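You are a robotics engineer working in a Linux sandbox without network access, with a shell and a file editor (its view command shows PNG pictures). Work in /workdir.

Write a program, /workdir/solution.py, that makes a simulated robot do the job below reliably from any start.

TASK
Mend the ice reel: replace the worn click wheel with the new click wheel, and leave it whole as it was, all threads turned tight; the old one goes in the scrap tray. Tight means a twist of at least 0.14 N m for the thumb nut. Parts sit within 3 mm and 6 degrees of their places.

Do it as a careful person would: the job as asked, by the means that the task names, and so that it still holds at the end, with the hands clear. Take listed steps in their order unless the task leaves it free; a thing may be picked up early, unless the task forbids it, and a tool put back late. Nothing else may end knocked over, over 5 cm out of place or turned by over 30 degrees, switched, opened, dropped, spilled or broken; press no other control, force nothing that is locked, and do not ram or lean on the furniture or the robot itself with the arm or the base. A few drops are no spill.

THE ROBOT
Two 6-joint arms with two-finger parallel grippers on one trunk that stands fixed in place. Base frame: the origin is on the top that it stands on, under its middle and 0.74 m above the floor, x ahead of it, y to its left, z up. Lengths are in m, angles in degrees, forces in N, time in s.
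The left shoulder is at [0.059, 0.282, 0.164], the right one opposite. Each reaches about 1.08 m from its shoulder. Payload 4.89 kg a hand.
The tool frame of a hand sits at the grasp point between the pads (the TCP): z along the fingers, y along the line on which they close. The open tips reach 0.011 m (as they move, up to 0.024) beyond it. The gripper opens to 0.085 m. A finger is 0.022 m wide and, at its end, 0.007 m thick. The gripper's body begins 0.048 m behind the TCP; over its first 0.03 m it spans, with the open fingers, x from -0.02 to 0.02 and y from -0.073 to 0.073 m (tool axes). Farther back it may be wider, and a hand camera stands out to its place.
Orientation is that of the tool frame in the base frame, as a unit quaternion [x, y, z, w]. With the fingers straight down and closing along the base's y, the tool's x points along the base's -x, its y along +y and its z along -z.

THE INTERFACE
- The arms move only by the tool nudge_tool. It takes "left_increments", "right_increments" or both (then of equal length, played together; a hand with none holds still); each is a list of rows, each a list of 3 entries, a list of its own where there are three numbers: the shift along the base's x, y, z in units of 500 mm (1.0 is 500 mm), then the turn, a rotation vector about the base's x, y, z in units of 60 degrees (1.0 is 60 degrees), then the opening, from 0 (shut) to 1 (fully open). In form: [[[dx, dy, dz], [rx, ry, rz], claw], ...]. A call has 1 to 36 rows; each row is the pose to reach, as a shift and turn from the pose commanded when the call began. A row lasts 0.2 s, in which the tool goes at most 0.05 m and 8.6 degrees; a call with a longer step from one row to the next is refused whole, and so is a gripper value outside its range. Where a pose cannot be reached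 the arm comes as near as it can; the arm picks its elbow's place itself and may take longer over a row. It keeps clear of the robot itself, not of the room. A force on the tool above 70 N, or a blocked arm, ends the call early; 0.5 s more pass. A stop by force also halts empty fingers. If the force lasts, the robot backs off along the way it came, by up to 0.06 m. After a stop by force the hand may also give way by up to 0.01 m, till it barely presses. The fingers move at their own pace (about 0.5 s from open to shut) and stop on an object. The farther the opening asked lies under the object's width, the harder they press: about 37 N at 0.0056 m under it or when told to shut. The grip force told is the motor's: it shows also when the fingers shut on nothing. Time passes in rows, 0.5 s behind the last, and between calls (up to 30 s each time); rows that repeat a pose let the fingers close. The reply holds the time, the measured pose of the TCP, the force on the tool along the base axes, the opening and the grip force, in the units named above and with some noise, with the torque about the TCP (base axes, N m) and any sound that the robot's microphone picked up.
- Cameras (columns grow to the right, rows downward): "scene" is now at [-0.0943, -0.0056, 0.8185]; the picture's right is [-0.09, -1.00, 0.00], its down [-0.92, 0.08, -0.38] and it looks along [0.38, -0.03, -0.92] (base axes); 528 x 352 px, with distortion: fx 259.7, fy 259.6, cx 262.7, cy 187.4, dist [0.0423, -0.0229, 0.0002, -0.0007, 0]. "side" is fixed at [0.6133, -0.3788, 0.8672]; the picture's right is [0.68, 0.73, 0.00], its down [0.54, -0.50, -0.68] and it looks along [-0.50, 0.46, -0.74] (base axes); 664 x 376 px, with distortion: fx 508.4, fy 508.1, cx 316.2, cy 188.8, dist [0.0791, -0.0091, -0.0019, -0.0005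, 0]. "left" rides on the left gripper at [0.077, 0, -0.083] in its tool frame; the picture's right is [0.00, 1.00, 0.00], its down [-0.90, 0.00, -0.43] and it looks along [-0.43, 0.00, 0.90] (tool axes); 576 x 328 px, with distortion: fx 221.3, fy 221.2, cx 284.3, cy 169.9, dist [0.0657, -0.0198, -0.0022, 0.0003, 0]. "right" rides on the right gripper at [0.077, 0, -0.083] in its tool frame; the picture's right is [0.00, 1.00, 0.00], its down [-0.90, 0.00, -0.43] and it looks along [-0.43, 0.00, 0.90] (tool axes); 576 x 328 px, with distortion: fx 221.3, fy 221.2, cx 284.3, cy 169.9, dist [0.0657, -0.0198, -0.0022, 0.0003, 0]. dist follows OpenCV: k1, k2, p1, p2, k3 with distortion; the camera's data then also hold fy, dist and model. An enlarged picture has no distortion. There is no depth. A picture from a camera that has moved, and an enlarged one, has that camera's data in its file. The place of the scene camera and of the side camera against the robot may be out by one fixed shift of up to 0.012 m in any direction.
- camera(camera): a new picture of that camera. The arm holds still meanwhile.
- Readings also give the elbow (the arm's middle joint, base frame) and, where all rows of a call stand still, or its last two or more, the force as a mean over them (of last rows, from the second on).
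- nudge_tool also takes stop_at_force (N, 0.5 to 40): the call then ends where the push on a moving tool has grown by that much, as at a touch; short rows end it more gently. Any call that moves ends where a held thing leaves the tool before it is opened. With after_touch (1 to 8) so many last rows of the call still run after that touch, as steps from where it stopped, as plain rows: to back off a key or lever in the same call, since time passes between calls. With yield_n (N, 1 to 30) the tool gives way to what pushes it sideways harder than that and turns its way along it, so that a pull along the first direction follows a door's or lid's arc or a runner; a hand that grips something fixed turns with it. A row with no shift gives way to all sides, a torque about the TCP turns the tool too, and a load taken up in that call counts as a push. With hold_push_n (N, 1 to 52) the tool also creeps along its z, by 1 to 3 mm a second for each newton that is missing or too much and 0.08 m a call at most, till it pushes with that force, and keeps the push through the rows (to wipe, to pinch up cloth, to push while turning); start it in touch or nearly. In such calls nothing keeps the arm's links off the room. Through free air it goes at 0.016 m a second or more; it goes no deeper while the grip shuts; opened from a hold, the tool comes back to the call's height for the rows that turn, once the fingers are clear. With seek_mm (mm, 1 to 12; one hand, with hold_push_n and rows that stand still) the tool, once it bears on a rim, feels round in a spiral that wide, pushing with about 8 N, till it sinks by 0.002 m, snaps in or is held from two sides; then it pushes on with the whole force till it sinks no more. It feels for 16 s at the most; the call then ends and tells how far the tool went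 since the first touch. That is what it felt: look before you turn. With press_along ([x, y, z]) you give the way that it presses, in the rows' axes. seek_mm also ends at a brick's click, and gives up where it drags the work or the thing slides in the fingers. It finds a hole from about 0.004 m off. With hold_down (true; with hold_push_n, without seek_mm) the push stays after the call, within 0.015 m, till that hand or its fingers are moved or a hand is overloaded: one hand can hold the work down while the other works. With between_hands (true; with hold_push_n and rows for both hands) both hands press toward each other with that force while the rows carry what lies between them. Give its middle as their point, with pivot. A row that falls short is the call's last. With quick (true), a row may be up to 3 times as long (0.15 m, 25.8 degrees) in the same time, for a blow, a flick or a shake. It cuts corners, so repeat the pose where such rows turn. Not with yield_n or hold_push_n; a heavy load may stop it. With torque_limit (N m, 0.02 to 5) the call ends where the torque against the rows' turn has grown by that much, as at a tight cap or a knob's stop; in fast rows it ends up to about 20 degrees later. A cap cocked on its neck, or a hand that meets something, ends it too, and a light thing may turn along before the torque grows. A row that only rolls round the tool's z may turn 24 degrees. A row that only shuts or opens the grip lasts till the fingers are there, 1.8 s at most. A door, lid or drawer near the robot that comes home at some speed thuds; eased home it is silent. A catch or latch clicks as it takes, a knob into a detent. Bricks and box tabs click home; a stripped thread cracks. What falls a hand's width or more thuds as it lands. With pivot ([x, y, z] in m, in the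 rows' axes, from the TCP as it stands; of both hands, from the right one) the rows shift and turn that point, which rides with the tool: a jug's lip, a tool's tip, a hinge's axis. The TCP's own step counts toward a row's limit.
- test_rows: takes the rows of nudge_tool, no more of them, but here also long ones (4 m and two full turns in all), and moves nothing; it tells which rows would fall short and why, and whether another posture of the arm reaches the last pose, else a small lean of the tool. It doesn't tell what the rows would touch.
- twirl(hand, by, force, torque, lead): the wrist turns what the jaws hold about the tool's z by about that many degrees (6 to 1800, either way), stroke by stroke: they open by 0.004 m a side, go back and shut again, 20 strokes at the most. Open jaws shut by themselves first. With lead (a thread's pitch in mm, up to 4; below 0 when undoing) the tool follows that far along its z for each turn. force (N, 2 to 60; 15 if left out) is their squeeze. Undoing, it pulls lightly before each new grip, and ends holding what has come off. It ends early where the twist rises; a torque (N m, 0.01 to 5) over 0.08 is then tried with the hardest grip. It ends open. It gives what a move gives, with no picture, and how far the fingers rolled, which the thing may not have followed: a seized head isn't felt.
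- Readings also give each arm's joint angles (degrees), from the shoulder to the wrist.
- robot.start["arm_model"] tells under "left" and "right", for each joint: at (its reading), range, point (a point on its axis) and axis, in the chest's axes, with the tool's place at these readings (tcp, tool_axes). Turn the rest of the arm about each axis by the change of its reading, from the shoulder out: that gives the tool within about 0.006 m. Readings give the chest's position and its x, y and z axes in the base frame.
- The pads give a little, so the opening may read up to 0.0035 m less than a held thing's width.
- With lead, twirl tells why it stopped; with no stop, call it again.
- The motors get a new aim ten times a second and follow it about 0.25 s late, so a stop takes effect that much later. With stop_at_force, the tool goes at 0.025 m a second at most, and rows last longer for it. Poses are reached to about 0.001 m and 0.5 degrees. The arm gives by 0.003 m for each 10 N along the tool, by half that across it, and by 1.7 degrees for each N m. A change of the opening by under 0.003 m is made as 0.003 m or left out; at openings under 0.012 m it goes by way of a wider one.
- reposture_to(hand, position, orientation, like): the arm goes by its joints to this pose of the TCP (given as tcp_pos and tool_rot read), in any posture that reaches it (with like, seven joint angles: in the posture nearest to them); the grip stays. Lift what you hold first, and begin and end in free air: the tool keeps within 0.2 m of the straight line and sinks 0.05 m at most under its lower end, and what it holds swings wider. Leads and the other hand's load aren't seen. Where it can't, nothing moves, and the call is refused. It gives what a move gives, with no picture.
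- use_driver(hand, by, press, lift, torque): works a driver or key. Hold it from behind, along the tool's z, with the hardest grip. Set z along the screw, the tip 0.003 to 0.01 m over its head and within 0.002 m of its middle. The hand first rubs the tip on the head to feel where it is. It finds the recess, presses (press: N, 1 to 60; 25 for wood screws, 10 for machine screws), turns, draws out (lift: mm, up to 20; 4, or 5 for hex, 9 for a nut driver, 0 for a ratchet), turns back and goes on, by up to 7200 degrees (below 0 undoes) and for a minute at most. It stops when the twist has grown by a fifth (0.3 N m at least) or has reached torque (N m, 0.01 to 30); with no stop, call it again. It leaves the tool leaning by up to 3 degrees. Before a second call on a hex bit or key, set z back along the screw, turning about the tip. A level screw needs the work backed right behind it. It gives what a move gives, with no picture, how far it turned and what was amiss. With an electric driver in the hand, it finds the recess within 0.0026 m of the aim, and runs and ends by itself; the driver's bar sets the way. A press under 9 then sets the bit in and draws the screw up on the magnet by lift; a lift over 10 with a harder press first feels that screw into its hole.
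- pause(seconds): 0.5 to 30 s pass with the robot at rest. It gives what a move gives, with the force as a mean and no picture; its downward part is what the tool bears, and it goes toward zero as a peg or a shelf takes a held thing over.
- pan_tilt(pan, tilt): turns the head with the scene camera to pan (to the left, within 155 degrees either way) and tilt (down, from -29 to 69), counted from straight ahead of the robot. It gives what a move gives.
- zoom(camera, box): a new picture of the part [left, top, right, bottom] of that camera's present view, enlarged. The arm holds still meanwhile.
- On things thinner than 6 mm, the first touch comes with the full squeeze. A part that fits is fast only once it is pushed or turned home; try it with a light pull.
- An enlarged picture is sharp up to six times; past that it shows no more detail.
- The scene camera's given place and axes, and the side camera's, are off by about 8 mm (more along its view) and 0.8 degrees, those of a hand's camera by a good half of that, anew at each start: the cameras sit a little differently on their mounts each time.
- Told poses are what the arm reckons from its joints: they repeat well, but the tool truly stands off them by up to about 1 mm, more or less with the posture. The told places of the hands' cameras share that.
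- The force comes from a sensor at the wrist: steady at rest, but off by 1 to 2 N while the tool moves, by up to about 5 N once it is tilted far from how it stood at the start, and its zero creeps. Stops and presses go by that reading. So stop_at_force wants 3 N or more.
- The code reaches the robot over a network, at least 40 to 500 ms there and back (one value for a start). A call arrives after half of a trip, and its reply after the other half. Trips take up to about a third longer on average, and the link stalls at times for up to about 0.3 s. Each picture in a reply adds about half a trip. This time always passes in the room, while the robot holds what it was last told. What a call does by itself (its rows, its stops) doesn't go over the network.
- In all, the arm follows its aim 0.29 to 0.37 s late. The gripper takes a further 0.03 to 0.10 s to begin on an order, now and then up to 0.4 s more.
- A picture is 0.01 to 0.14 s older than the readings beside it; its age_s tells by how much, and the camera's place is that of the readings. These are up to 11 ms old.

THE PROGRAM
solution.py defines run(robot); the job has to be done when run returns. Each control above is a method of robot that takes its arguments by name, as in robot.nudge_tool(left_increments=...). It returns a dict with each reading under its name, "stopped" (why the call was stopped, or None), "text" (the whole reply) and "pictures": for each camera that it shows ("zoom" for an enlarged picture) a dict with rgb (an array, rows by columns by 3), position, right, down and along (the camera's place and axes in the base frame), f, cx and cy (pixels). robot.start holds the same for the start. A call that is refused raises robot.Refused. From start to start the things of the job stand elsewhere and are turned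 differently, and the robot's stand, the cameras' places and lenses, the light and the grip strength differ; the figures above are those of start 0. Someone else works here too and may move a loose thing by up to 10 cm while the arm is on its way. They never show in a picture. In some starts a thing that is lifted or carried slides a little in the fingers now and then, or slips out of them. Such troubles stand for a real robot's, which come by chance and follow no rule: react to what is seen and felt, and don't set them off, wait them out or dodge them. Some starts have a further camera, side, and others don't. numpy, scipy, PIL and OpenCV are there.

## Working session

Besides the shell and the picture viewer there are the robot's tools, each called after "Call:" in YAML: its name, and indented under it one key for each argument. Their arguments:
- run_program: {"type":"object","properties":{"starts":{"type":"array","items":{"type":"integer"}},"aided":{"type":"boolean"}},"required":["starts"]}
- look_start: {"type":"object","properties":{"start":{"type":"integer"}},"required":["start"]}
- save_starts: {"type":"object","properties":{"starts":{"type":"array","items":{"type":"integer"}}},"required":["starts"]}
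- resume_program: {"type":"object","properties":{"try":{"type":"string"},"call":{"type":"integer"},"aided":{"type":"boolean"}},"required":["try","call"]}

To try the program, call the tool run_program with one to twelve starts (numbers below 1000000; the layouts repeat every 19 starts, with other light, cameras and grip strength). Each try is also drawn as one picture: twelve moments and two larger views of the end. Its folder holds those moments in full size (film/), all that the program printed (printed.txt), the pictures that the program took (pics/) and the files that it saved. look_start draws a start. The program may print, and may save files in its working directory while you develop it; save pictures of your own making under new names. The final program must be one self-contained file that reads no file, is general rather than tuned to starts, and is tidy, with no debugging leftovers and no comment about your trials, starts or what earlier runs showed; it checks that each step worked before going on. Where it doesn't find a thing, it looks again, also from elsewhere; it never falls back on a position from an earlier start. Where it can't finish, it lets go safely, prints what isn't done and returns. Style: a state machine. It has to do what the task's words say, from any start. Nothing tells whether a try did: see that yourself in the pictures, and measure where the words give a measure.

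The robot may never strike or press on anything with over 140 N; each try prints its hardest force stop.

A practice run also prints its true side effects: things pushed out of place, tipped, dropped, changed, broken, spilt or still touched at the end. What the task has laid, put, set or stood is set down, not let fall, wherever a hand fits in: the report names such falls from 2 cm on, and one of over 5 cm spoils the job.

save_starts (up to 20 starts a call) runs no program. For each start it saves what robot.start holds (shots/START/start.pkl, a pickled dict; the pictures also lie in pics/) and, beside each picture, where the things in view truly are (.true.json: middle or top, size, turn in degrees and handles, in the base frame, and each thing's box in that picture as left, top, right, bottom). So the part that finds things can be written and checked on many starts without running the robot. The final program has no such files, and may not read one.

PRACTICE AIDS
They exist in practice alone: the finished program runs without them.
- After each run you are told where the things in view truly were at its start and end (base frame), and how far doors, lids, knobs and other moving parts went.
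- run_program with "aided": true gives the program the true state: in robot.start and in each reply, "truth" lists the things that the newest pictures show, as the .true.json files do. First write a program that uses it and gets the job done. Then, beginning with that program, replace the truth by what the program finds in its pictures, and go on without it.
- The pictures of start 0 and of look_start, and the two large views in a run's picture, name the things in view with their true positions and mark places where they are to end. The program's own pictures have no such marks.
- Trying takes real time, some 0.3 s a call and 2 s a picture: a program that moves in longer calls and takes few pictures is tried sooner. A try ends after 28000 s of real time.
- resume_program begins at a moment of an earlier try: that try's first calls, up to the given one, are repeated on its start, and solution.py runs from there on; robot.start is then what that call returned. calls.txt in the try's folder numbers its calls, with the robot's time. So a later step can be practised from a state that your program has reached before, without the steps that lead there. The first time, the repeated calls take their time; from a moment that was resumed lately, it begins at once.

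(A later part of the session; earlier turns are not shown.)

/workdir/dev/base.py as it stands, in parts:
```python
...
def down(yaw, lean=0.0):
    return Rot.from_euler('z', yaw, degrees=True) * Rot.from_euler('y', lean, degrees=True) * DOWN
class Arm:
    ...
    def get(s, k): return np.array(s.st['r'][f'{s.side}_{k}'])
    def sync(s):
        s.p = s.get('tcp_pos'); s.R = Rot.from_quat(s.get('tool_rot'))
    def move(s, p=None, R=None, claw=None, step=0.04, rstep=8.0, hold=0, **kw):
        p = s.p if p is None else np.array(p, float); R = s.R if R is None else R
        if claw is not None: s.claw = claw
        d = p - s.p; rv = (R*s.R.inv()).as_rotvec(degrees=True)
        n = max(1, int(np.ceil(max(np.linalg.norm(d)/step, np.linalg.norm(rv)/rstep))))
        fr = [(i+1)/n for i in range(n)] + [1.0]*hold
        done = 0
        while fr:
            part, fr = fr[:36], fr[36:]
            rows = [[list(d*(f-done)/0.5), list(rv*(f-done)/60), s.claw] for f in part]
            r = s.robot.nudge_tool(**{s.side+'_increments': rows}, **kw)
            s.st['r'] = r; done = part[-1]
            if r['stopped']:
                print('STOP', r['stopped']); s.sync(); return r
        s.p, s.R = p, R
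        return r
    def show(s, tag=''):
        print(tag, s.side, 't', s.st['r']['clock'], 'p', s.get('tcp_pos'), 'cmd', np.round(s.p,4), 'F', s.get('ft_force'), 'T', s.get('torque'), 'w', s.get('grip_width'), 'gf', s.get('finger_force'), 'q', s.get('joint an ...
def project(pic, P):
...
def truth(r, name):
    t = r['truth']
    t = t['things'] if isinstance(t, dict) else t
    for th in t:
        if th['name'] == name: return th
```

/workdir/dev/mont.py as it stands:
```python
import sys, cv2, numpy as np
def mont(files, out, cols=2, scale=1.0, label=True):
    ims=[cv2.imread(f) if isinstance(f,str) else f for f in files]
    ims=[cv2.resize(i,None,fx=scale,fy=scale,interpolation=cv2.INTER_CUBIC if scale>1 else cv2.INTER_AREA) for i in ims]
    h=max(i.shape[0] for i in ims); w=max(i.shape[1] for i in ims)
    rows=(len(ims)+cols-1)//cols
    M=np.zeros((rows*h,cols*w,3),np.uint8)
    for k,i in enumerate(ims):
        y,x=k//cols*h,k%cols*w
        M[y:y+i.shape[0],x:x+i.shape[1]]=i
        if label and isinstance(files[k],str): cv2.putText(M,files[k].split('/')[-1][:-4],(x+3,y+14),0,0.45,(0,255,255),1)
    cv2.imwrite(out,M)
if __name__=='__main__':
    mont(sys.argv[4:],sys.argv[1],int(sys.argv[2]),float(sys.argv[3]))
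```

View /tmp/a.png

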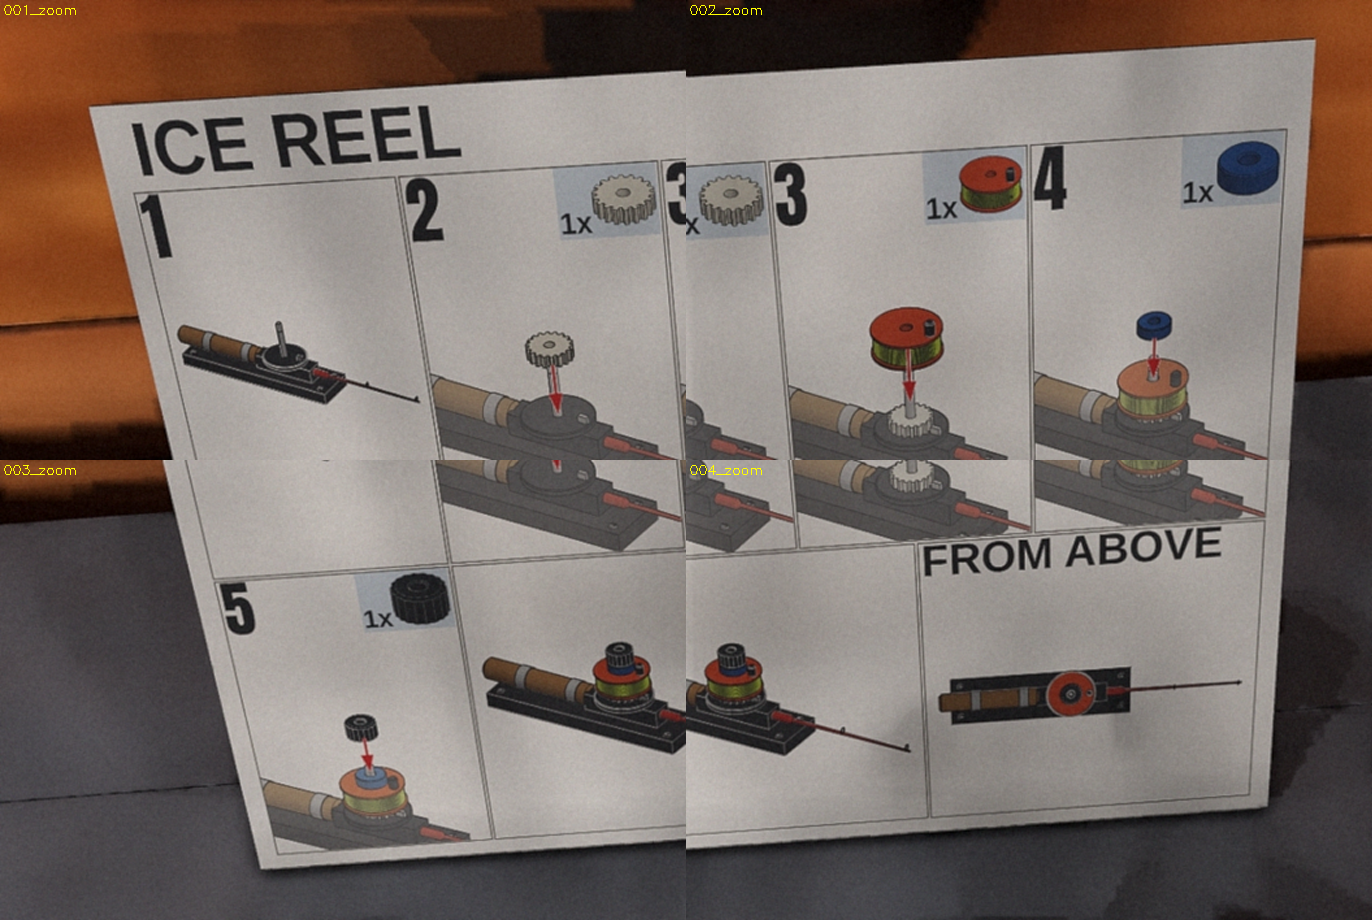

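View /tmp/b.png

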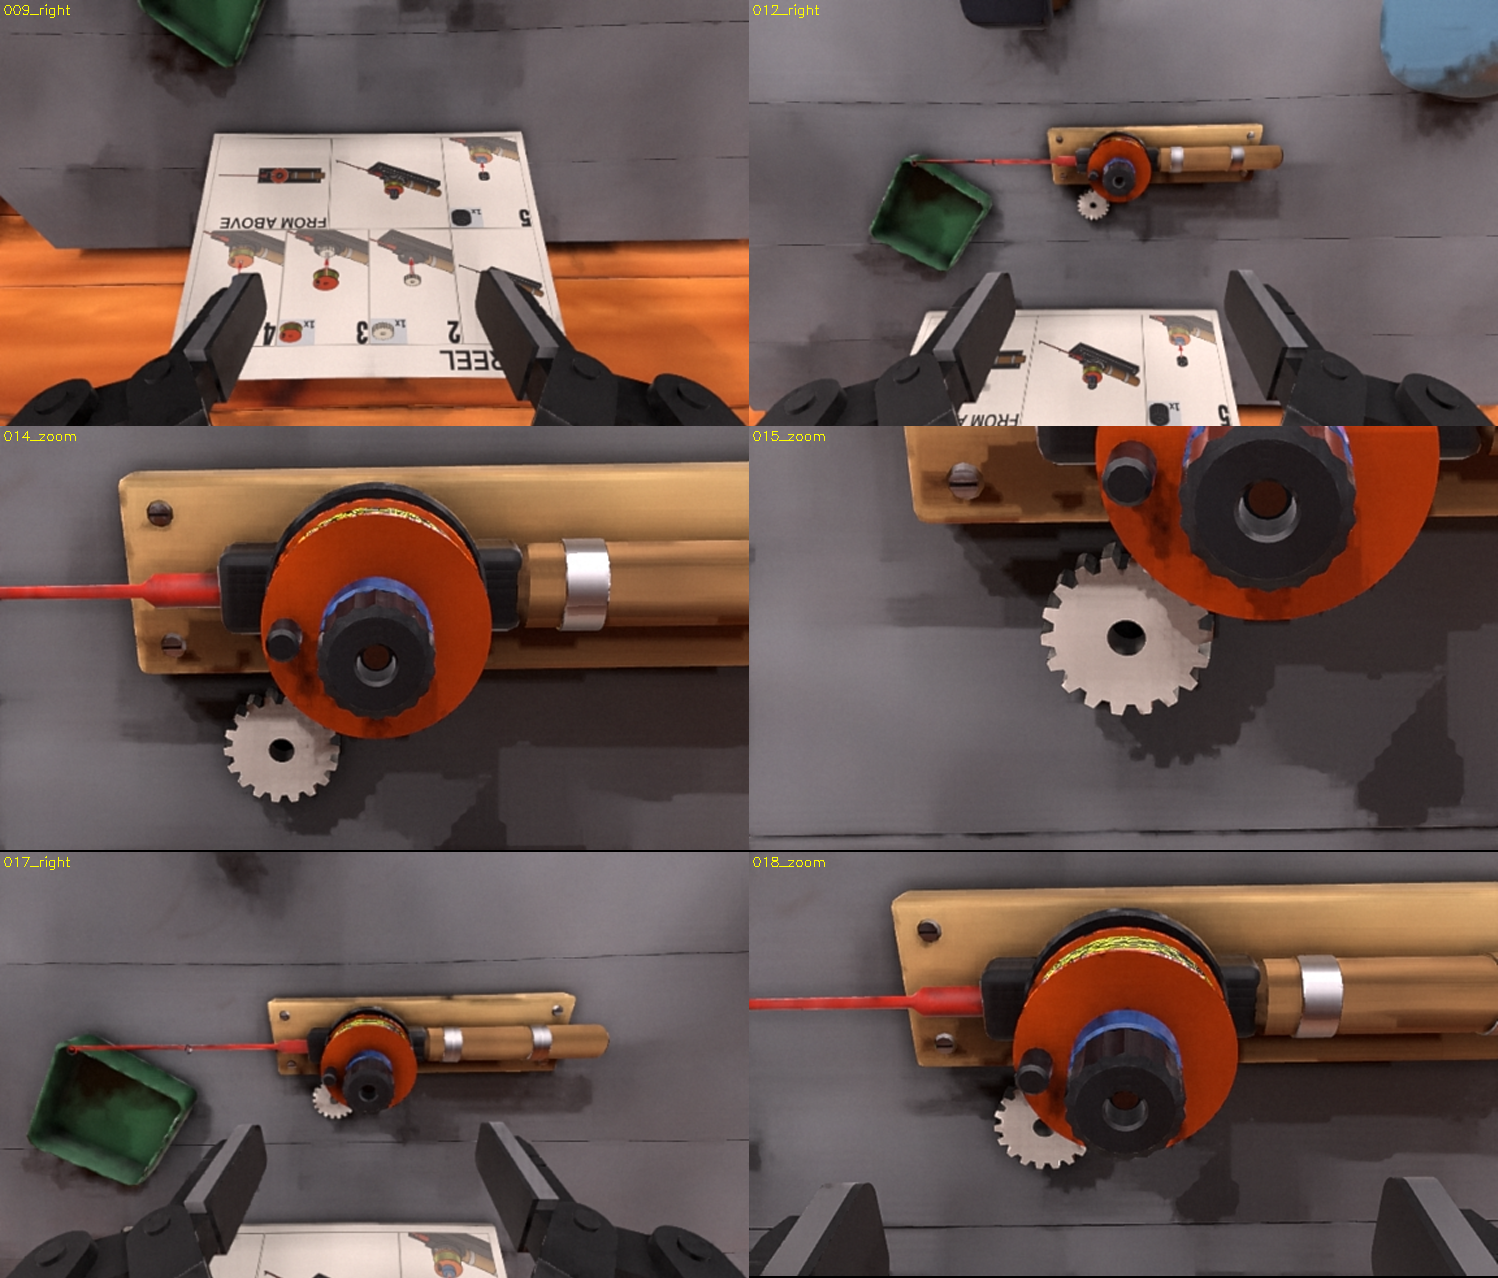

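View /tmp/c.png

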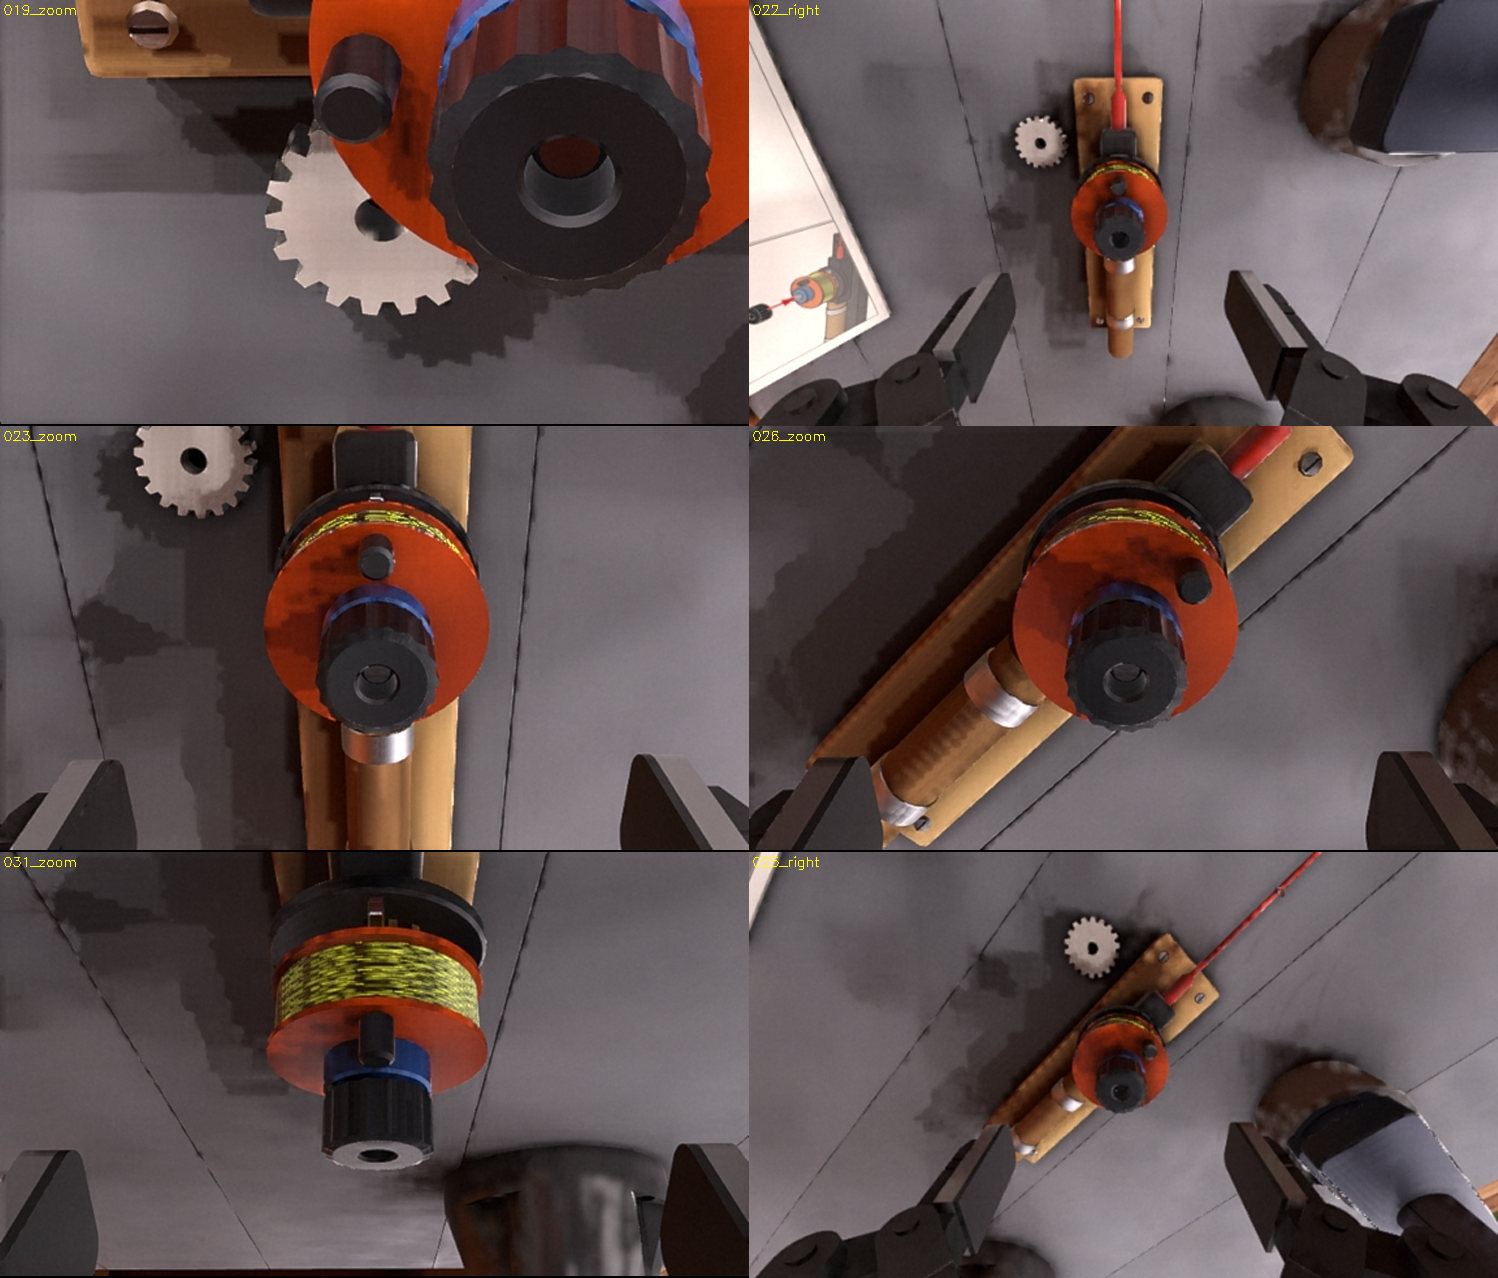

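```bash
cd /workdir; cat >> dev/base.py <<'EOF'
def snap(robot, side, P, h=50):
    pic = robot.camera(camera=side)['pictures'][side]
    u, v = project(pic, P)
    return robot.zoom(camera=side, box=[int(u-h*1.756), int(v-h), int(u+h*1.756), int(v+h)])
def brief(r):
    return ' | '.join(l for l in r['text'].split('\n') if not l.startswith(('left_','right_','chest','head')))
EOF
cat > dev/e2.py <<'EOF'
def run(robot):
    st = {'r': robot.start}
    L, R = Arm(robot, 'left', st), Arm(robot, 'right', st)
    nut = np.array(truth(robot.start, 'thumb nut')['centre'])
    R.move(R.p+[0,0,0.06])
    R.move([0.33,-0.03,0.35])
    R.move([0.32,-0.03,0.06])
    for w in (0.085, 0.07, 0.058, 0.038, 0.028, 0.014):
        R.move([0.32,-0.03,0.03], claw=w/0.085, hold=3)
        r = R.move([0.32,-0.03,0.0], step=0.001, stop_at_force=4); R.show(f'touch {w}')
        r = robot.pause(seconds=0.5); st['r']=r; R.show('  rest')
    R.move([0.32,-0.03,0.15], claw=0.5)
    R.move([nut[0], nut[1], 0.15], down(90)); R.show()
    R.move([nut[0], nut[1], 0.1115], step=0.01, hold=2); R.show()
    R.move(claw=0.026/0.085, hold=5); R.show('grip')
    snap(robot, 'right', nut)
    R.move(claw=0.036/0.085, hold=3); R.show('open')
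    r = robot.twirl(hand='right', by=-360, lead=-1.25); st['r']=r; print(brief(r)); R.show(); print(truth(snap(robot, 'right', nut), 'thumb nut'))
    r = robot.twirl(hand='right', by=-360, lead=-1.25); st['r']=r; print(brief(r)); R.show(); print(truth(snap(robot, 'right', nut), 'thumb nut'))
EOF
cat dev/base.py dev/e2.py > solution.py
```

```text
(no output)
```

Call:
run_program:
  starts: [0]
  aided: true

```text
start 0: the program ran to its end; ended at 138 s after 34 calls; force stops 0; side effects: none; picture: runs/003_start0/film.png
truly, at the start (base frame, m): new click wheel middle [0.239, 0.038, 0.005], turned -116.0 degrees; reel spool middle [0.18, 0.07, 0.069], turned -90.0 degrees; drag collar middle [0.18, 0.07, 0.079], turned -90.0 degrees; thumb nut middle [0.18, 0.07, 0.093], turned -90.0 degrees; scrap tray top [0.25, -0.154, 0.004], turned -38.0 degrees; reel leaflet middle [0.504, -0.002, 0.133], turned -91.0 degrees
truly, at the end (base frame, m): new click wheel middle [0.239, 0.038, 0.005], turned -116.0 degrees; reel spool middle [0.18, 0.07, 0.069], turned -90.0 degrees; drag collar middle [0.18, 0.07, 0.079], turned -90.0 degrees; thumb nut middle [0.18, 0.07, 0.095], turned -91.0 degrees; scrap tray top [0.25, -0.154, 0.004], turned -38.0 degrees; scrap tray middle [0.25, -0.154, 0.012], turned -38.0 degrees; reel leaflet middle [0.504, -0.002, 0.133], turned -91.0 degrees
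] w 0.0381 gf 0.0 q [ 39.7  14.9   0.  127.4 142.3  90.   39.8]
STOP stopped in row 9 (right hand): the force on the tool changed by as much as was asked; the commanded pose now lies on the row's line, as far along as the tool got
touch 0.028 right t 37.1 p [ 0.3195 -0.0302  0.0236] cmd [ 0.3195 -0.0302  0.0236] F [ 0.2 -0.6  0.2] T [0.08 0.02 0.01] w 0.0283 gf 0.1 q [ 39.7  14.7   0.  127.4 142.1  90.   39.8]
  rest right t 38.3 p [ 0.3195 -0.0302  0.0236] cmd [ 0.3195 -0.0302  0.0236] F [ 0.3 -1.  -0.2] T [0.13 0.05 0.01] w 0.0283 gf 0.1 q [ 39.7  14.7   0.  127.4 142.1  90.   39.8]
STOP stopped in row 9 (right hand): the force on the tool changed by as much as was asked; the commanded pose now lies on the row's line, as far along as the tool got
touch 0.014 right t 42.5 p [ 0.3201 -0.0302  0.0241] cmd [ 0.3201 -0.0302  0.0241] F [ 0.6 -0.4  0.1] T [0.06 0.08 0.02] w 0.014 gf 0.0 q [ 39.7  14.7   0.  127.3 141.9  90.   39.8]
  rest right t 43.8 p [ 0.3201 -0.0302  0.0241] cmd [ 0.3201 -0.0302  0.0241] F [ 0.4 -0.4  0. ] T [0.07 0.05 0.01] w 0.014 gf 0.0 q [ 39.7  14.7   0.  127.3 142.   90.   39.8]
 right t 48.7 p [0.1801 0.0701 0.1502] cmd [0.18 0.07 0.15] F [ 0.9 -0.5 -0.2] T [0.07 0.16 0.01] w 0.042 gf 0.0 q [ 60.9   6.2   0.  113.5 119.8  90.2 -29.2]
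 right t 50.8 p [0.1801 0.0699 0.1113] cmd [0.18   0.07   0.1115] F [ 0.2 -0.3 -0.1] T [0.06 0.03 0.02] w 0.042 gf 0.0 q [ 60.9   9.3   0.  116.6 126.   90.1 -29.1]
grip right t 53.0 p [0.1802 0.0699 0.1114] cmd [0.18   0.07   0.1115] F [ 0.4 -0.3 -0.3] T [0.08 0.01 0.02] w 0.0262 gf 1.4 q [ 60.9   9.3   0.  116.6 126.   90.1 -29.1]
open right t 55.6 p [0.1802 0.0699 0.1113] cmd [0.18   0.07   0.1115] F [-0.2 -0.7 -0.2] T [ 0.1  -0.03  0.02] w 0.0364 gf 0.0 q [ 60.9   9.3   0.  116.6 126.   90.1 -29.1]
clock: 99.1 | fingers rolled: -360.0 | strokes: 5
 right t 99.1 p [0.18   0.0696 0.1125] cmd [0.18   0.07   0.1115] F [ 0.8 -0.4 -0.2] T [ 0.05  0.12 -0.01] w 0.0409 gf 0.1 q [ 60.7   9.1   0.  116.9 126.3  89.8 -28. ]
{'name': 'thumb nut', 'centre': [0.18, 0.07, 0.094], 'size': [0.028, 0.027, 0.016], 'yaw': -91.0, 'tilt': 0, 'foot_top_z': [0.086, 0.102]}
clock: 136.8 | fingers rolled: -360.0 | strokes: 4
 right t 136.8 p [0.1806 0.0693 0.1134] cmd [0.18   0.07   0.1115] F [ 0.7 -0.3 -0.8] T [0.05 0.12 0.  ] w 0.0409 gf 0.0 q [ 60.2   8.9   0.  116.9 125.9  88.9 -28.8]
{'name': 'thumb nut', 'centre': [0.18, 0.07, 0.095], 'size': [0.028, 0.027, 0.016], 'yaw': -91.0, 'tilt': 0, 'foot_top_z': [0.087, 0.103]}
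```

```bash
cd /workdir; grep -v STOP runs/003_start0/printed.txt | cut -c1-170 | head -10; P=runs/003_start0/pics; python3 dev/mont.py /tmp/a.png 2 1.0 $P/*_zoom.png $(ls $P/*_right.png | tail -1)
```

```text
touch 0.085 right t 13.1 p [ 0.3202 -0.0293  0.011 ] cmd [ 0.3202 -0.0293  0.011 ] F [ 0.8 -0.7  0.5] T [0.12 0.11 0.02] w 0.0851 gf 0.1 q [ 39.8  16.6   0.  127.8 144.3 
  rest right t 14.3 p [ 0.3202 -0.0293  0.011 ] cmd [ 0.3202 -0.0293  0.011 ] F [ 0.8 -0.6  0.5] T [0.11 0.1  0.  ] w 0.0851 gf 0.1 q [ 39.8  16.6   0.  127.8 144.3  90. 
touch 0.07 right t 19.9 p [ 0.3198 -0.0302  0.0161] cmd [ 0.3198 -0.0302  0.0161] F [ 0.3 -0.6  0.2] T [0.08 0.05 0.  ] w 0.07 gf 0.1 q [ 39.7  15.7   0.  127.7 143.4  90
  rest right t 21.1 p [ 0.3198 -0.0302  0.0161] cmd [ 0.3198 -0.0302  0.0161] F [ 0.3 -0.8 -0.2] T [0.12 0.04 0.01] w 0.07 gf 0.1 q [ 39.7  15.7   0.  127.7 143.4  90.   
touch 0.058 right t 26.1 p [ 0.3202 -0.0302  0.0193] cmd [ 0.3202 -0.0302  0.0193] F [ 0.5 -0.8  0. ] T [0.14 0.07 0.02] w 0.0581 gf 0.0 q [ 39.7  15.3   0.  127.5 142.9 
  rest right t 27.3 p [ 0.3201 -0.0302  0.0193] cmd [ 0.3202 -0.0302  0.0193] F [ 0.5 -1.  -0.3] T [0.17 0.1  0.02] w 0.0581 gf 0.0 q [ 39.7  15.3   0.  127.5 142.9  90. 
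touch 0.038 right t 31.7 p [ 0.3199 -0.03    0.0228] cmd [ 0.3199 -0.03    0.0228] F [ 0.5 -0.9  0.8] T [0.14 0.06 0.  ] w 0.0381 gf 0.0 q [ 39.7  14.9   0.  127.4 142.3 
  rest right t 33.0 p [ 0.3199 -0.03    0.0228] cmd [ 0.3199 -0.03    0.0228] F [ 0.6 -1.3  0.5] T [0.2  0.09 0.  ] w 0.0381 gf 0.0 q [ 39.7  14.9   0.  127.4 142.3  90. 
touch 0.028 right t 37.1 p [ 0.3195 -0.0302  0.0236] cmd [ 0.3195 -0.0302  0.0236] F [ 0.2 -0.6  0.2] T [0.08 0.02 0.01] w 0.0283 gf 0.1 q [ 39.7  14.7   0.  127.4 142.1 
  rest right t 38.3 p [ 0.3195 -0.0302  0.0236] cmd [ 0.3195 -0.0302  0.0236] F [ 0.3 -1.  -0.2] T [0.13 0.05 0.01] w 0.0283 gf 0.1 q [ 39.7  14.7   0.  127.4 142.1  90. 
```

View /tmp/a.png

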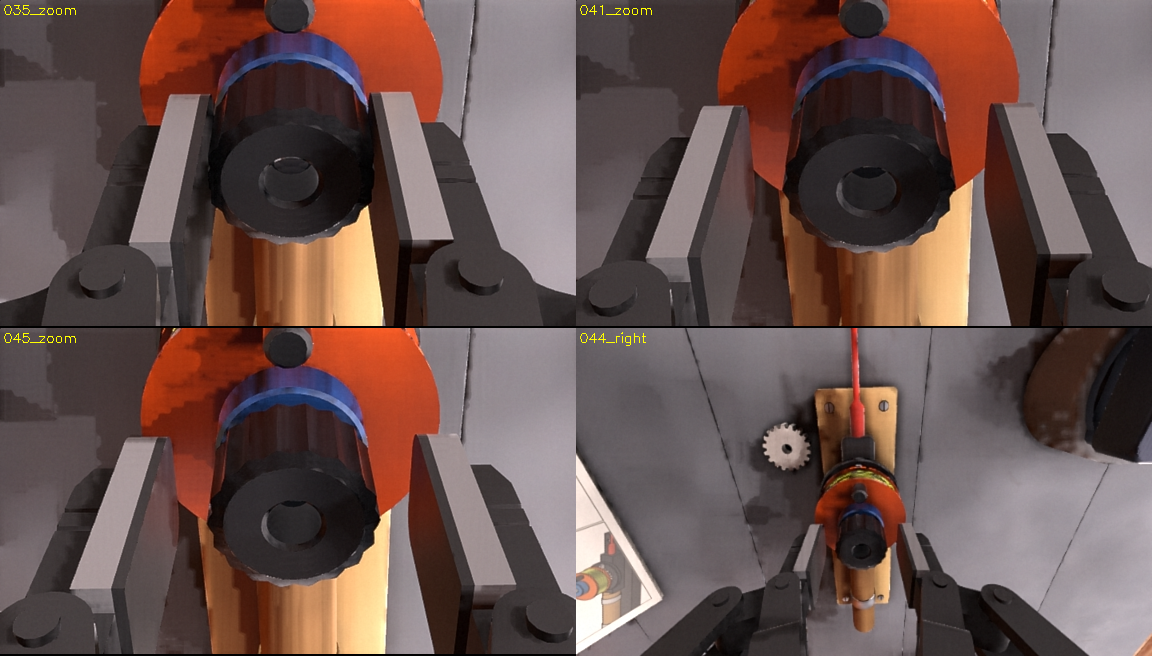

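```bash
cd /workdir; cat > dev/e3.py <<'EOF'
def run(robot):
    st = {'r': robot.start}
    st['r'] = robot.pause(seconds=0.5)
    L, R = Arm(robot, 'left', st), Arm(robot, 'right', st)
    nut = np.array([0.18,0.07,0.093])
    for k in range(6):
        R.sync()
        R.move([0.18,0.07,R.p[2]], down(90), claw=0.04/0.085, hold=1); R.show('level')
        r = robot.twirl(hand='right', by=-360, lead=-1.25); st['r']=r; print(brief(r)); R.show(); print(truth(snap(robot, 'right', nut), 'thumb nut'))
        if r['right_grip_width'] < 0.03: break
    print(r.keys())
EOF
cat dev/base.py dev/e3.py > solution.py
```

```text
(no output)
```

Call:
resume_program:
  try: "runs/003_start0"
  call: 34
  aided: true

```text
start 0: the program ran to its end; ended at 303 s after 21 calls; force stops 0; side effects: reel nut is still touched; picture: runs/004_start0/film.png
truly, at the start (base frame, m): new click wheel middle [0.239, 0.038, 0.005], turned -116.0 degrees; reel spool middle [0.18, 0.07, 0.069], turned -90.0 degrees; drag collar middle [0.18, 0.07, 0.079], turned -90.0 degrees; thumb nut middle [0.18, 0.07, 0.093], turned -90.0 degrees; scrap tray top [0.25, -0.154, 0.004], turned -38.0 degrees; reel leaflet middle [0.504, -0.002, 0.133], turned -91.0 degrees
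truly, at the end (base frame, m): new click wheel middle [0.239, 0.038, 0.005], turned -116.0 degrees; reel spool middle [0.18, 0.07, 0.069], turned -90.0 degrees; drag collar middle [0.18, 0.07, 0.079], turned -90.0 degrees; thumb nut middle [0.18, 0.07, 0.105], turned 29.0 degrees; scrap tray top [0.25, -0.154, 0.004], turned -38.0 degrees; scrap tray middle [0.25, -0.154, 0.012], turned -38.0 degrees; reel leaflet middle [0.504, -0.002, 0.133], turned -91.0 degrees
0.  ] w 0.0409 gf 0.0 q [ 60.8   9.    0.  116.6 125.7  89.9 -29.3]
clock: 215.0 | fingers rolled: -360.0 | strokes: 4
 right t 215.0 p [0.1802 0.0697 0.116 ] cmd [0.18  0.07  0.114] F [ 1.  -0.3  0. ] T [0.04 0.16 0.  ] w 0.0409 gf 0.1 q [ 60.8   8.7   0.  116.6 125.7  90.  -29.2]
{'name': 'thumb nut', 'centre': [0.18, 0.07, 0.098], 'size': [0.028, 0.027, 0.016], 'yaw': -91.0, 'tilt': 0, 'foot_top_z': [0.09, 0.106]}
level right t 216.9 p [0.1802 0.0698 0.116 ] cmd [0.18  0.07  0.116] F [ 0.9 -1.  -0.3] T [0.14 0.14 0.  ] w 0.0409 gf 0.1 q [ 60.9   9.    0.  116.2 125.1  90.3 -29.1]
clock: 253.5 | fingers rolled: -360.0 | strokes: 4
 right t 253.5 p [0.1801 0.0692 0.1166] cmd [0.18  0.07  0.116] F [ 0.9 -0.4 -0.1] T [0.06 0.13 0.  ] w 0.0409 gf 0.0 q [ 61.    8.8   0.  116.4 125.4  90.4 -28.9]
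{'name': 'thumb nut', 'centre': [0.18, 0.07, 0.099], 'size': [0.028, 0.027, 0.016], 'yaw': -91.0, 'tilt': 0, 'foot_top_z': [0.091, 0.107]}
level right t 255.4 p [0.1804 0.0703 0.1166] cmd [0.18   0.07   0.1166] F [ 0.5 -0.5  0.1] T [0.07 0.07 0.  ] w 0.0409 gf 0.1 q [ 60.8   8.9   0.  116.2 125.1  89.9 -29.1]
clock: 291.8 | fingers rolled: -360.0 | strokes: 4
 right t 291.8 p [0.1801 0.0702 0.1182] cmd [0.18   0.07   0.1166] F [ 1.3 -0.5 -0.4] T [ 0.11  0.2  -0.02] w 0.0409 gf 0.1 q [ 60.5   8.7   0.  116.2 124.8  89.4 -29.4]
{'name': 'thumb nut', 'centre': [0.18, 0.07, 0.1], 'size': [0.028, 0.027, 0.016], 'yaw': -91.0, 'tilt': 0, 'foot_top_z': [0.092, 0.108]}
level right t 293.7 p [0.18   0.0702 0.1182] cmd [0.18   0.07   0.1182] F [ 1.  -0.6 -0.2] T [ 0.11  0.14 -0.03] w 0.0409 gf 0.1 q [ 60.7   8.7   0.  116.2 125.1  89.8 -29.2]
clock: 302.4 | fingers rolled: -120.0 | strokes: 2 | stopped: it has come off its thread and is still held
 right t 302.4 p [0.1804 0.0698 0.1238] cmd [0.18   0.07   0.1182] F [ 0.8 -0.5 -0.5] T [ 0.09  0.12 -0.03] w 0.0269 gf 36.6 q [  60.7    8.2    0.   115.8  124.1   89.8 -149.3]
{'name': 'thumb nut', 'centre': [0.18, 0.07, 0.105], 'size': [0.028, 0.027, 0.016], 'yaw': 29.0, 'tilt': 0, 'foot_top_z': [0.097, 0.113]}
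dict_keys(['stopped', 'text', 'clock', 'left_tcp_pos', 'left_tool_rot', 'left_ft_force', 'left_torque', 'left_grip_width', 'left_finger_force', 'left_joint angles', 'left_elbow', 'right_tcp_pos', 'right_tool_rot', 'right_ft_force', 'right_torque', 'right_grip_width', 'right_finger_force', 'right_joint angles', 'right_elbow', 'chest position', 'chest axes', 'head pan, tilt', 'fingers rolled', 'strokes', 'truth', 'pictures'])
```

```bash
cd /workdir; tail -3 runs/004_start0/calls.txt; cat >> dev/base.py <<'EOF'
def tip(w): return float(np.interp(w, [0.014,0.028,0.038,0.058,0.07,0.085],[0.0241,0.0236,0.0228,0.0193,0.0161,0.011]))
def tr(r, *names):
    for t in r['truth']:
        if t['name'] in names and 'centre' in t: print('    true', t['name'], t['centre'], t['yaw'], t['tilt'])
EOF
cat > dev/e4.py <<'EOF'
def run(robot):
    st = {'r': robot.start}
    st['r'] = robot.pause(seconds=0.5)
    L, R = Arm(robot, 'left', st), Arm(robot, 'right', st)
    R.claw = 0
    A = np.array([0.18,0.07])
    R.move([*A, 0.15], step=0.005); R.show('nut up')
    snap(robot, 'right', [*A, 0.11])
    R.move(None, down(90))
    def put(xy, z, w, name):
        R.move([*xy, 0.16]); R.move([*xy, z+0.008])
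        r = R.move([*xy, z-0.006], step=0.001, stop_at_force=4); R.show('put')
        R.move(claw=(w+0.012)/0.085, hold=3)
        R.move([*xy, 0.08], step=0.02)
        tr(snap(robot, 'right', [*xy, 0.01]), name)
        R.move([*xy, 0.16])
    def take(xy, zfoot, w, name):
        R.move([*xy, 0.16], claw=min(1,(w+0.016)/0.085))
        snap(robot, 'right', [*xy, zfoot+0.01], 35)
        z = zfoot+0.0015+tip(w)
        R.move([*xy, z+0.015]); R.move([*xy, z], step=0.004, stop_at_force=5)
        R.move(claw=0, hold=4); R.show('grip '+name)
        R.move([*xy, z+0.01], step=0.002); R.show('lift')
        R.move([*xy, 0.16], step=0.01); R.show('up')
        tr(snap(robot, 'right', R.p-[0,0,0.02]), name)
    put([0.31,0.14], 0.0268, 0.028, 'thumb nut')
    take(A, 0.074, 0.028, 'drag collar')
    put([0.31,0.06], 0.025, 0.028, 'drag collar')
    take(A, 0.052, 0.058, 'reel spool')
    put([0.31,-0.03], 0.021, 0.058, 'reel spool')
    take(A, 0.042, 0.038, 'worn click wheel')
    R.move([0.25,-0.154,0.16], down(52))
    snap(robot, 'right', [0.25,-0.154,0.0], 70)
    put([0.25,-0.154], 0.0283, 0.038, 'worn click wheel')
    R.move([*A, 0.13], down(90), claw=1)
    snap(robot, 'right', [*A, 0.06], 50)
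    R.move([*A, 0.13], down(0), claw=1)
    snap(robot, 'right', [*A, 0.06], 50)
    R.move([0.25,0.0, 0.25], down(0), claw=1)
    snap(robot, 'right', [0.3,0.06,0], 60)
EOF
cat dev/base.py dev/e4.py > solution.py
```

```text
53 302.4 s twirl
54 302.7 s camera
55 303.0 s zoom
```

Call:
resume_program:
  try: "runs/004_start0"
  call: 55
  aided: true

```text
start 0: the program ran to its end; ended at 408 s after 79 calls; force stops 0; side effects: none; picture: runs/005_start0/film.png
truly, at the start (base frame, m): new click wheel middle [0.239, 0.038, 0.005], turned -116.0 degrees; reel spool middle [0.18, 0.07, 0.069], turned -90.0 degrees; drag collar middle [0.18, 0.07, 0.079], turned -90.0 degrees; thumb nut middle [0.18, 0.07, 0.093], turned -90.0 degrees; scrap tray top [0.25, -0.154, 0.004], turned -38.0 degrees; reel leaflet middle [0.504, -0.002, 0.133], turned -91.0 degrees
truly, at the end (base frame, m): new click wheel middle [0.239, 0.038, 0.005], turned -116.0 degrees; reel spool middle [0.31, -0.031, 0.017], turned -90.0 degrees; drag collar middle [0.31, 0.06, 0.005], turned -90.0 degrees; thumb nut middle [0.31, 0.14, 0.008], turned -90.0 degrees; worn click wheel middle [0.249, -0.154, 0.009], turned -128.0 degrees; scrap tray top [0.25, -0.154, 0.004], turned -38.0 degrees; scrap tray middle [0.25, -0.154, 0.012], turned -38.0 degrees; reel leaflet middle [0.504, -0.002, 0.133], turned -91.0 degrees
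0.8 -1.  -0.9] T [ 0.16  0.12 -0.01] w 0.0262 gf 36.9 q [ 60.9   5.5   0.  112.7 118.2  90.1 -29.2]
    true drag collar [0.18, 0.07, 0.14] -90.0 0
STOP stopped in row 11 (right hand): the force on the tool changed by as much as was asked; the commanded pose now lies on the row's line, as far along as the tool got
put right t 341.7 p [0.3097 0.06   0.0251] cmd [0.3097 0.06   0.0251] F [ 0.6 -0.8  0. ] T [ 0.15  0.08 -0.01] w 0.0262 gf 36.7 q [ 48.2  22.2   0.  115.6 137.9  90.  -41.8]
    true drag collar [0.31, 0.06, 0.005] -90.0 0
grip reel spool right t 354.5 p [0.1806 0.0702 0.0728] cmd [0.18   0.07   0.0728] F [ 0.6 -1.2  0. ] T [0.19 0.1  0.  ] w 0.0563 gf 35.9 q [ 60.8  13.    0.  119.1 132.2  90.  -29.2]
lift right t 356.3 p [0.1801 0.0699 0.0828] cmd [0.18   0.07   0.0828] F [ 0.9 -0.8 -1.1] T [ 0.11  0.16 -0.01] w 0.0563 gf 36.1 q [ 60.8  12.    0.  118.6 130.7  90.  -29.2]
up right t 358.8 p [0.18   0.0697 0.16  ] cmd [0.18 0.07 0.16] F [ 0.1 -0.7 -1.4] T [ 0.1   0.   -0.02] w 0.0563 gf 36.4 q [ 60.8   5.4   0.  112.8 118.2  90.  -29.2]
    true reel spool [0.18, 0.069, 0.156] -90.0 0
STOP stopped in row 12 (right hand): the force on the tool changed by as much as was asked; the commanded pose now lies on the row's line, as far along as the tool got
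put right t 366.1 p [ 0.3104 -0.0303  0.0209] cmd [ 0.3104 -0.0303  0.0209] F [ 1.1 -1.   0.3] T [ 0.17  0.18 -0.01] w 0.0563 gf 36.0 q [ 40.4  14.5   0.  128.4 142.9  90.  -49.6]
    true reel spool [0.31, -0.031, 0.017] -90.0 0
grip worn click wheel right t 379.1 p [0.1798 0.0697 0.0664] cmd [0.18   0.07   0.0663] F [ 0.5 -0.5 -0.3] T [ 0.1   0.08 -0.01] w 0.0381 gf 36.7 q [ 60.8  13.7   0.  119.6 133.3  90.  -29.2]
lift right t 381.1 p [0.1797 0.0695 0.0766] cmd [0.18   0.07   0.0763] F [ 0.9 -1.2 -1.7] T [ 0.2   0.13 -0.02] w 0.0381 gf 36.5 q [ 60.8  12.6   0.  119.  131.6  90.  -29.2]
up right t 383.7 p [0.1799 0.0699 0.1603] cmd [0.18 0.07 0.16] F [ 0.6 -1.3 -0.6] T [0.22 0.11 0.  ] w 0.0381 gf 36.4 q [ 60.9   5.4   0.  112.7 118.2  90.  -29.2]
    true worn click wheel [0.179, 0.07, 0.141] -90.0 0
STOP stopped in row 12 (right hand): the force on the tool changed by as much as was asked; the commanded pose now lies on the row's line, as far along as the tool got
put right t 393.1 p [ 0.2497 -0.154   0.028 ] cmd [ 0.2497 -0.154   0.028 ] F [ 0.9 -0.7  0.2] T [0.1  0.15 0.  ] w 0.0381 gf 36.6 q [ 30.4  -4.3   0.  148.5 144.2  90.1 -21.8]
    true worn click wheel [0.249, -0.154, 0.009] -128.0 0
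```

```bash
cd /workdir; P=runs/005_start0/pics; ls $P/*_zoom.png | wc -l; python3 dev/mont.py /tmp/a.png 3 0.9 $(ls $P/*_zoom.png | tail -15)
```

```text
16
```

View /tmp/a.png

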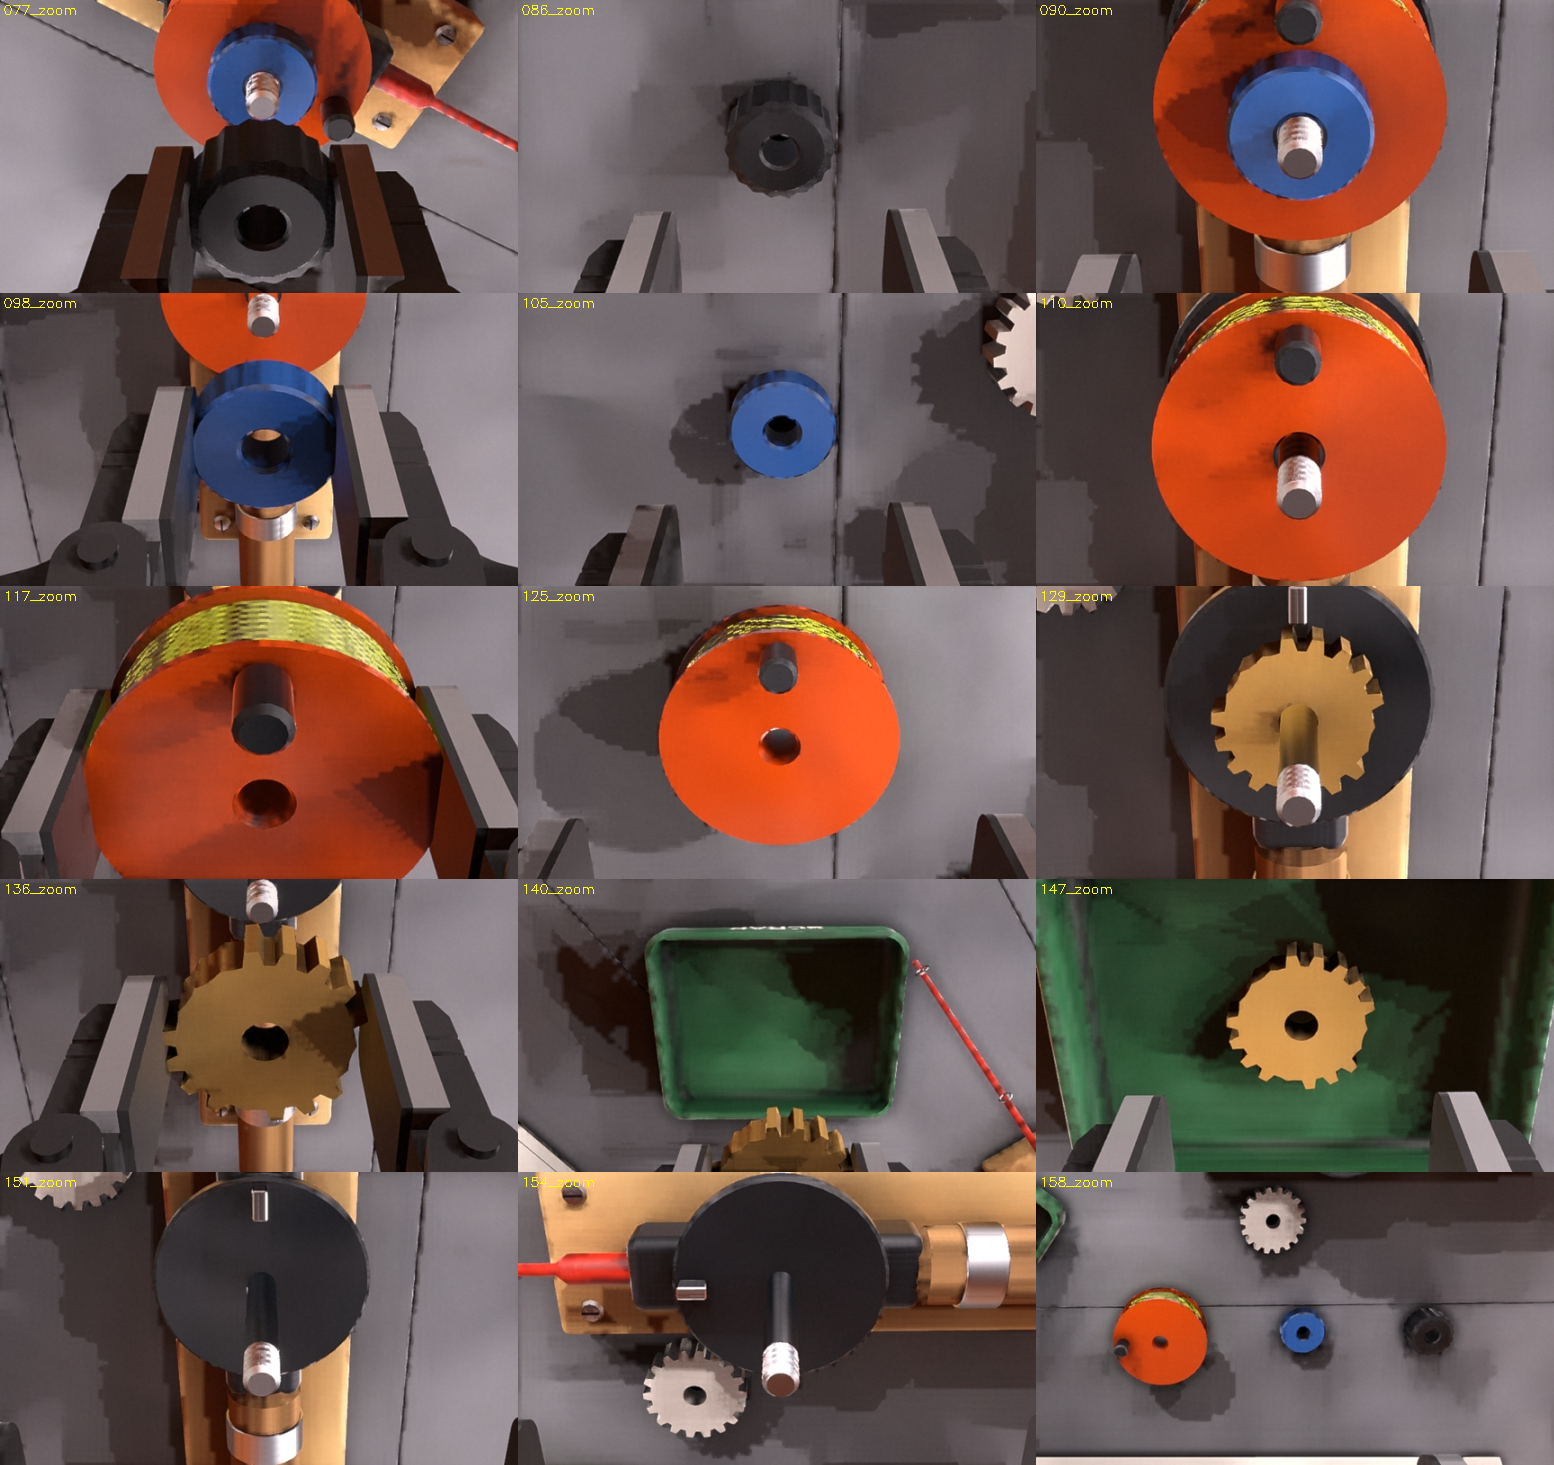

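```bash
cd /workdir; tail -1 runs/005_start0/calls.txt; cat > dev/e5.py <<'EOF'
def run(robot):
    st = {'r': robot.start}
    st['r'] = robot.pause(seconds=0.5)
    L, R = Arm(robot, 'left', st), Arm(robot, 'right', st)
    A = np.array([0.18,0.07])
    def take(xy, zfoot, w, name, yaw):
        R.move([*xy, 0.16], down(yaw), claw=min(1,(w+0.016)/0.085))
        z = zfoot+0.0015+tip(w)
        R.move([*xy, z+0.015]); R.move([*xy, z], step=0.004, stop_at_force=5)
        R.move(claw=0, hold=4); R.show('grip '+name)
        R.move([*xy, 0.16], step=0.02)
        R.move([*A, 0.14], down(90))
        tr(snap(robot, 'right', R.p-[0,0,0.02]), name)
        return z-zfoot
    def probe(h, name, offs):
        for off in offs:
            xy = A+np.array(off)/1000
            R.move([*xy, 0.097+h], hold=2)
            r = R.move([*xy, 0.086+h], step=0.001, stop_at_force=4)
            print(name, off, 'foot', round(R.get('tcp_pos')[2]-h,4), 'xy', np.round((R.get('tcp_pos')[:2]-A)*1000,1), 'F', R.get('ft_force'))
            R.move([*xy, 0.097+h], step=0.004)
    def fit(h, zfoot, w, name):
        R.move([*A, 0.097+h], hold=2)
        r = R.move([*A, zfoot+h-0.004], step=0.002, stop_at_force=5); R.show('fit '+name)
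        R.move(claw=(w+0.012)/0.085, hold=3)
        R.move([*A, 0.16], step=0.02)
        tr(snap(robot, 'right', [*A, 0.07]), name)
    offs = [(0,4),(0,2),(0,1.5),(0,1),(0,-1),(0,-1.5),(0,-2),(1,0),(1.5,0),(-1,0),(-1.5,0)]
    h = take([0.239,0.038], 0, 0.038, 'new click wheel', 0)
    probe(h, 'wheel', offs)
    fit(h, 0.042, 0.038, 'new click wheel')
    h = take([0.31,-0.0305], 0, 0.057, 'reel spool', 90)
    probe(h, 'spool', offs[:7])
    fit(h, 0.052, 0.058, 'reel spool')
    h = take([0.31,0.06], 0, 0.027, 'drag collar', 90)
    probe(h, 'collar', offs[:7])
    fit(h, 0.074, 0.028, 'drag collar')
    h = take([0.31,0.14], 0, 0.027, 'thumb nut', 90)
    probe(h, 'nut', offs[:7]+[(0,0)])
EOF
sed -i "s/print('STOP', r\['stopped'\])/print('STOP', r['stopped'][:60])/" dev/base.py
cat dev/base.py dev/e5.py > solution.py
```

```text
134 407.6 s zoom
```

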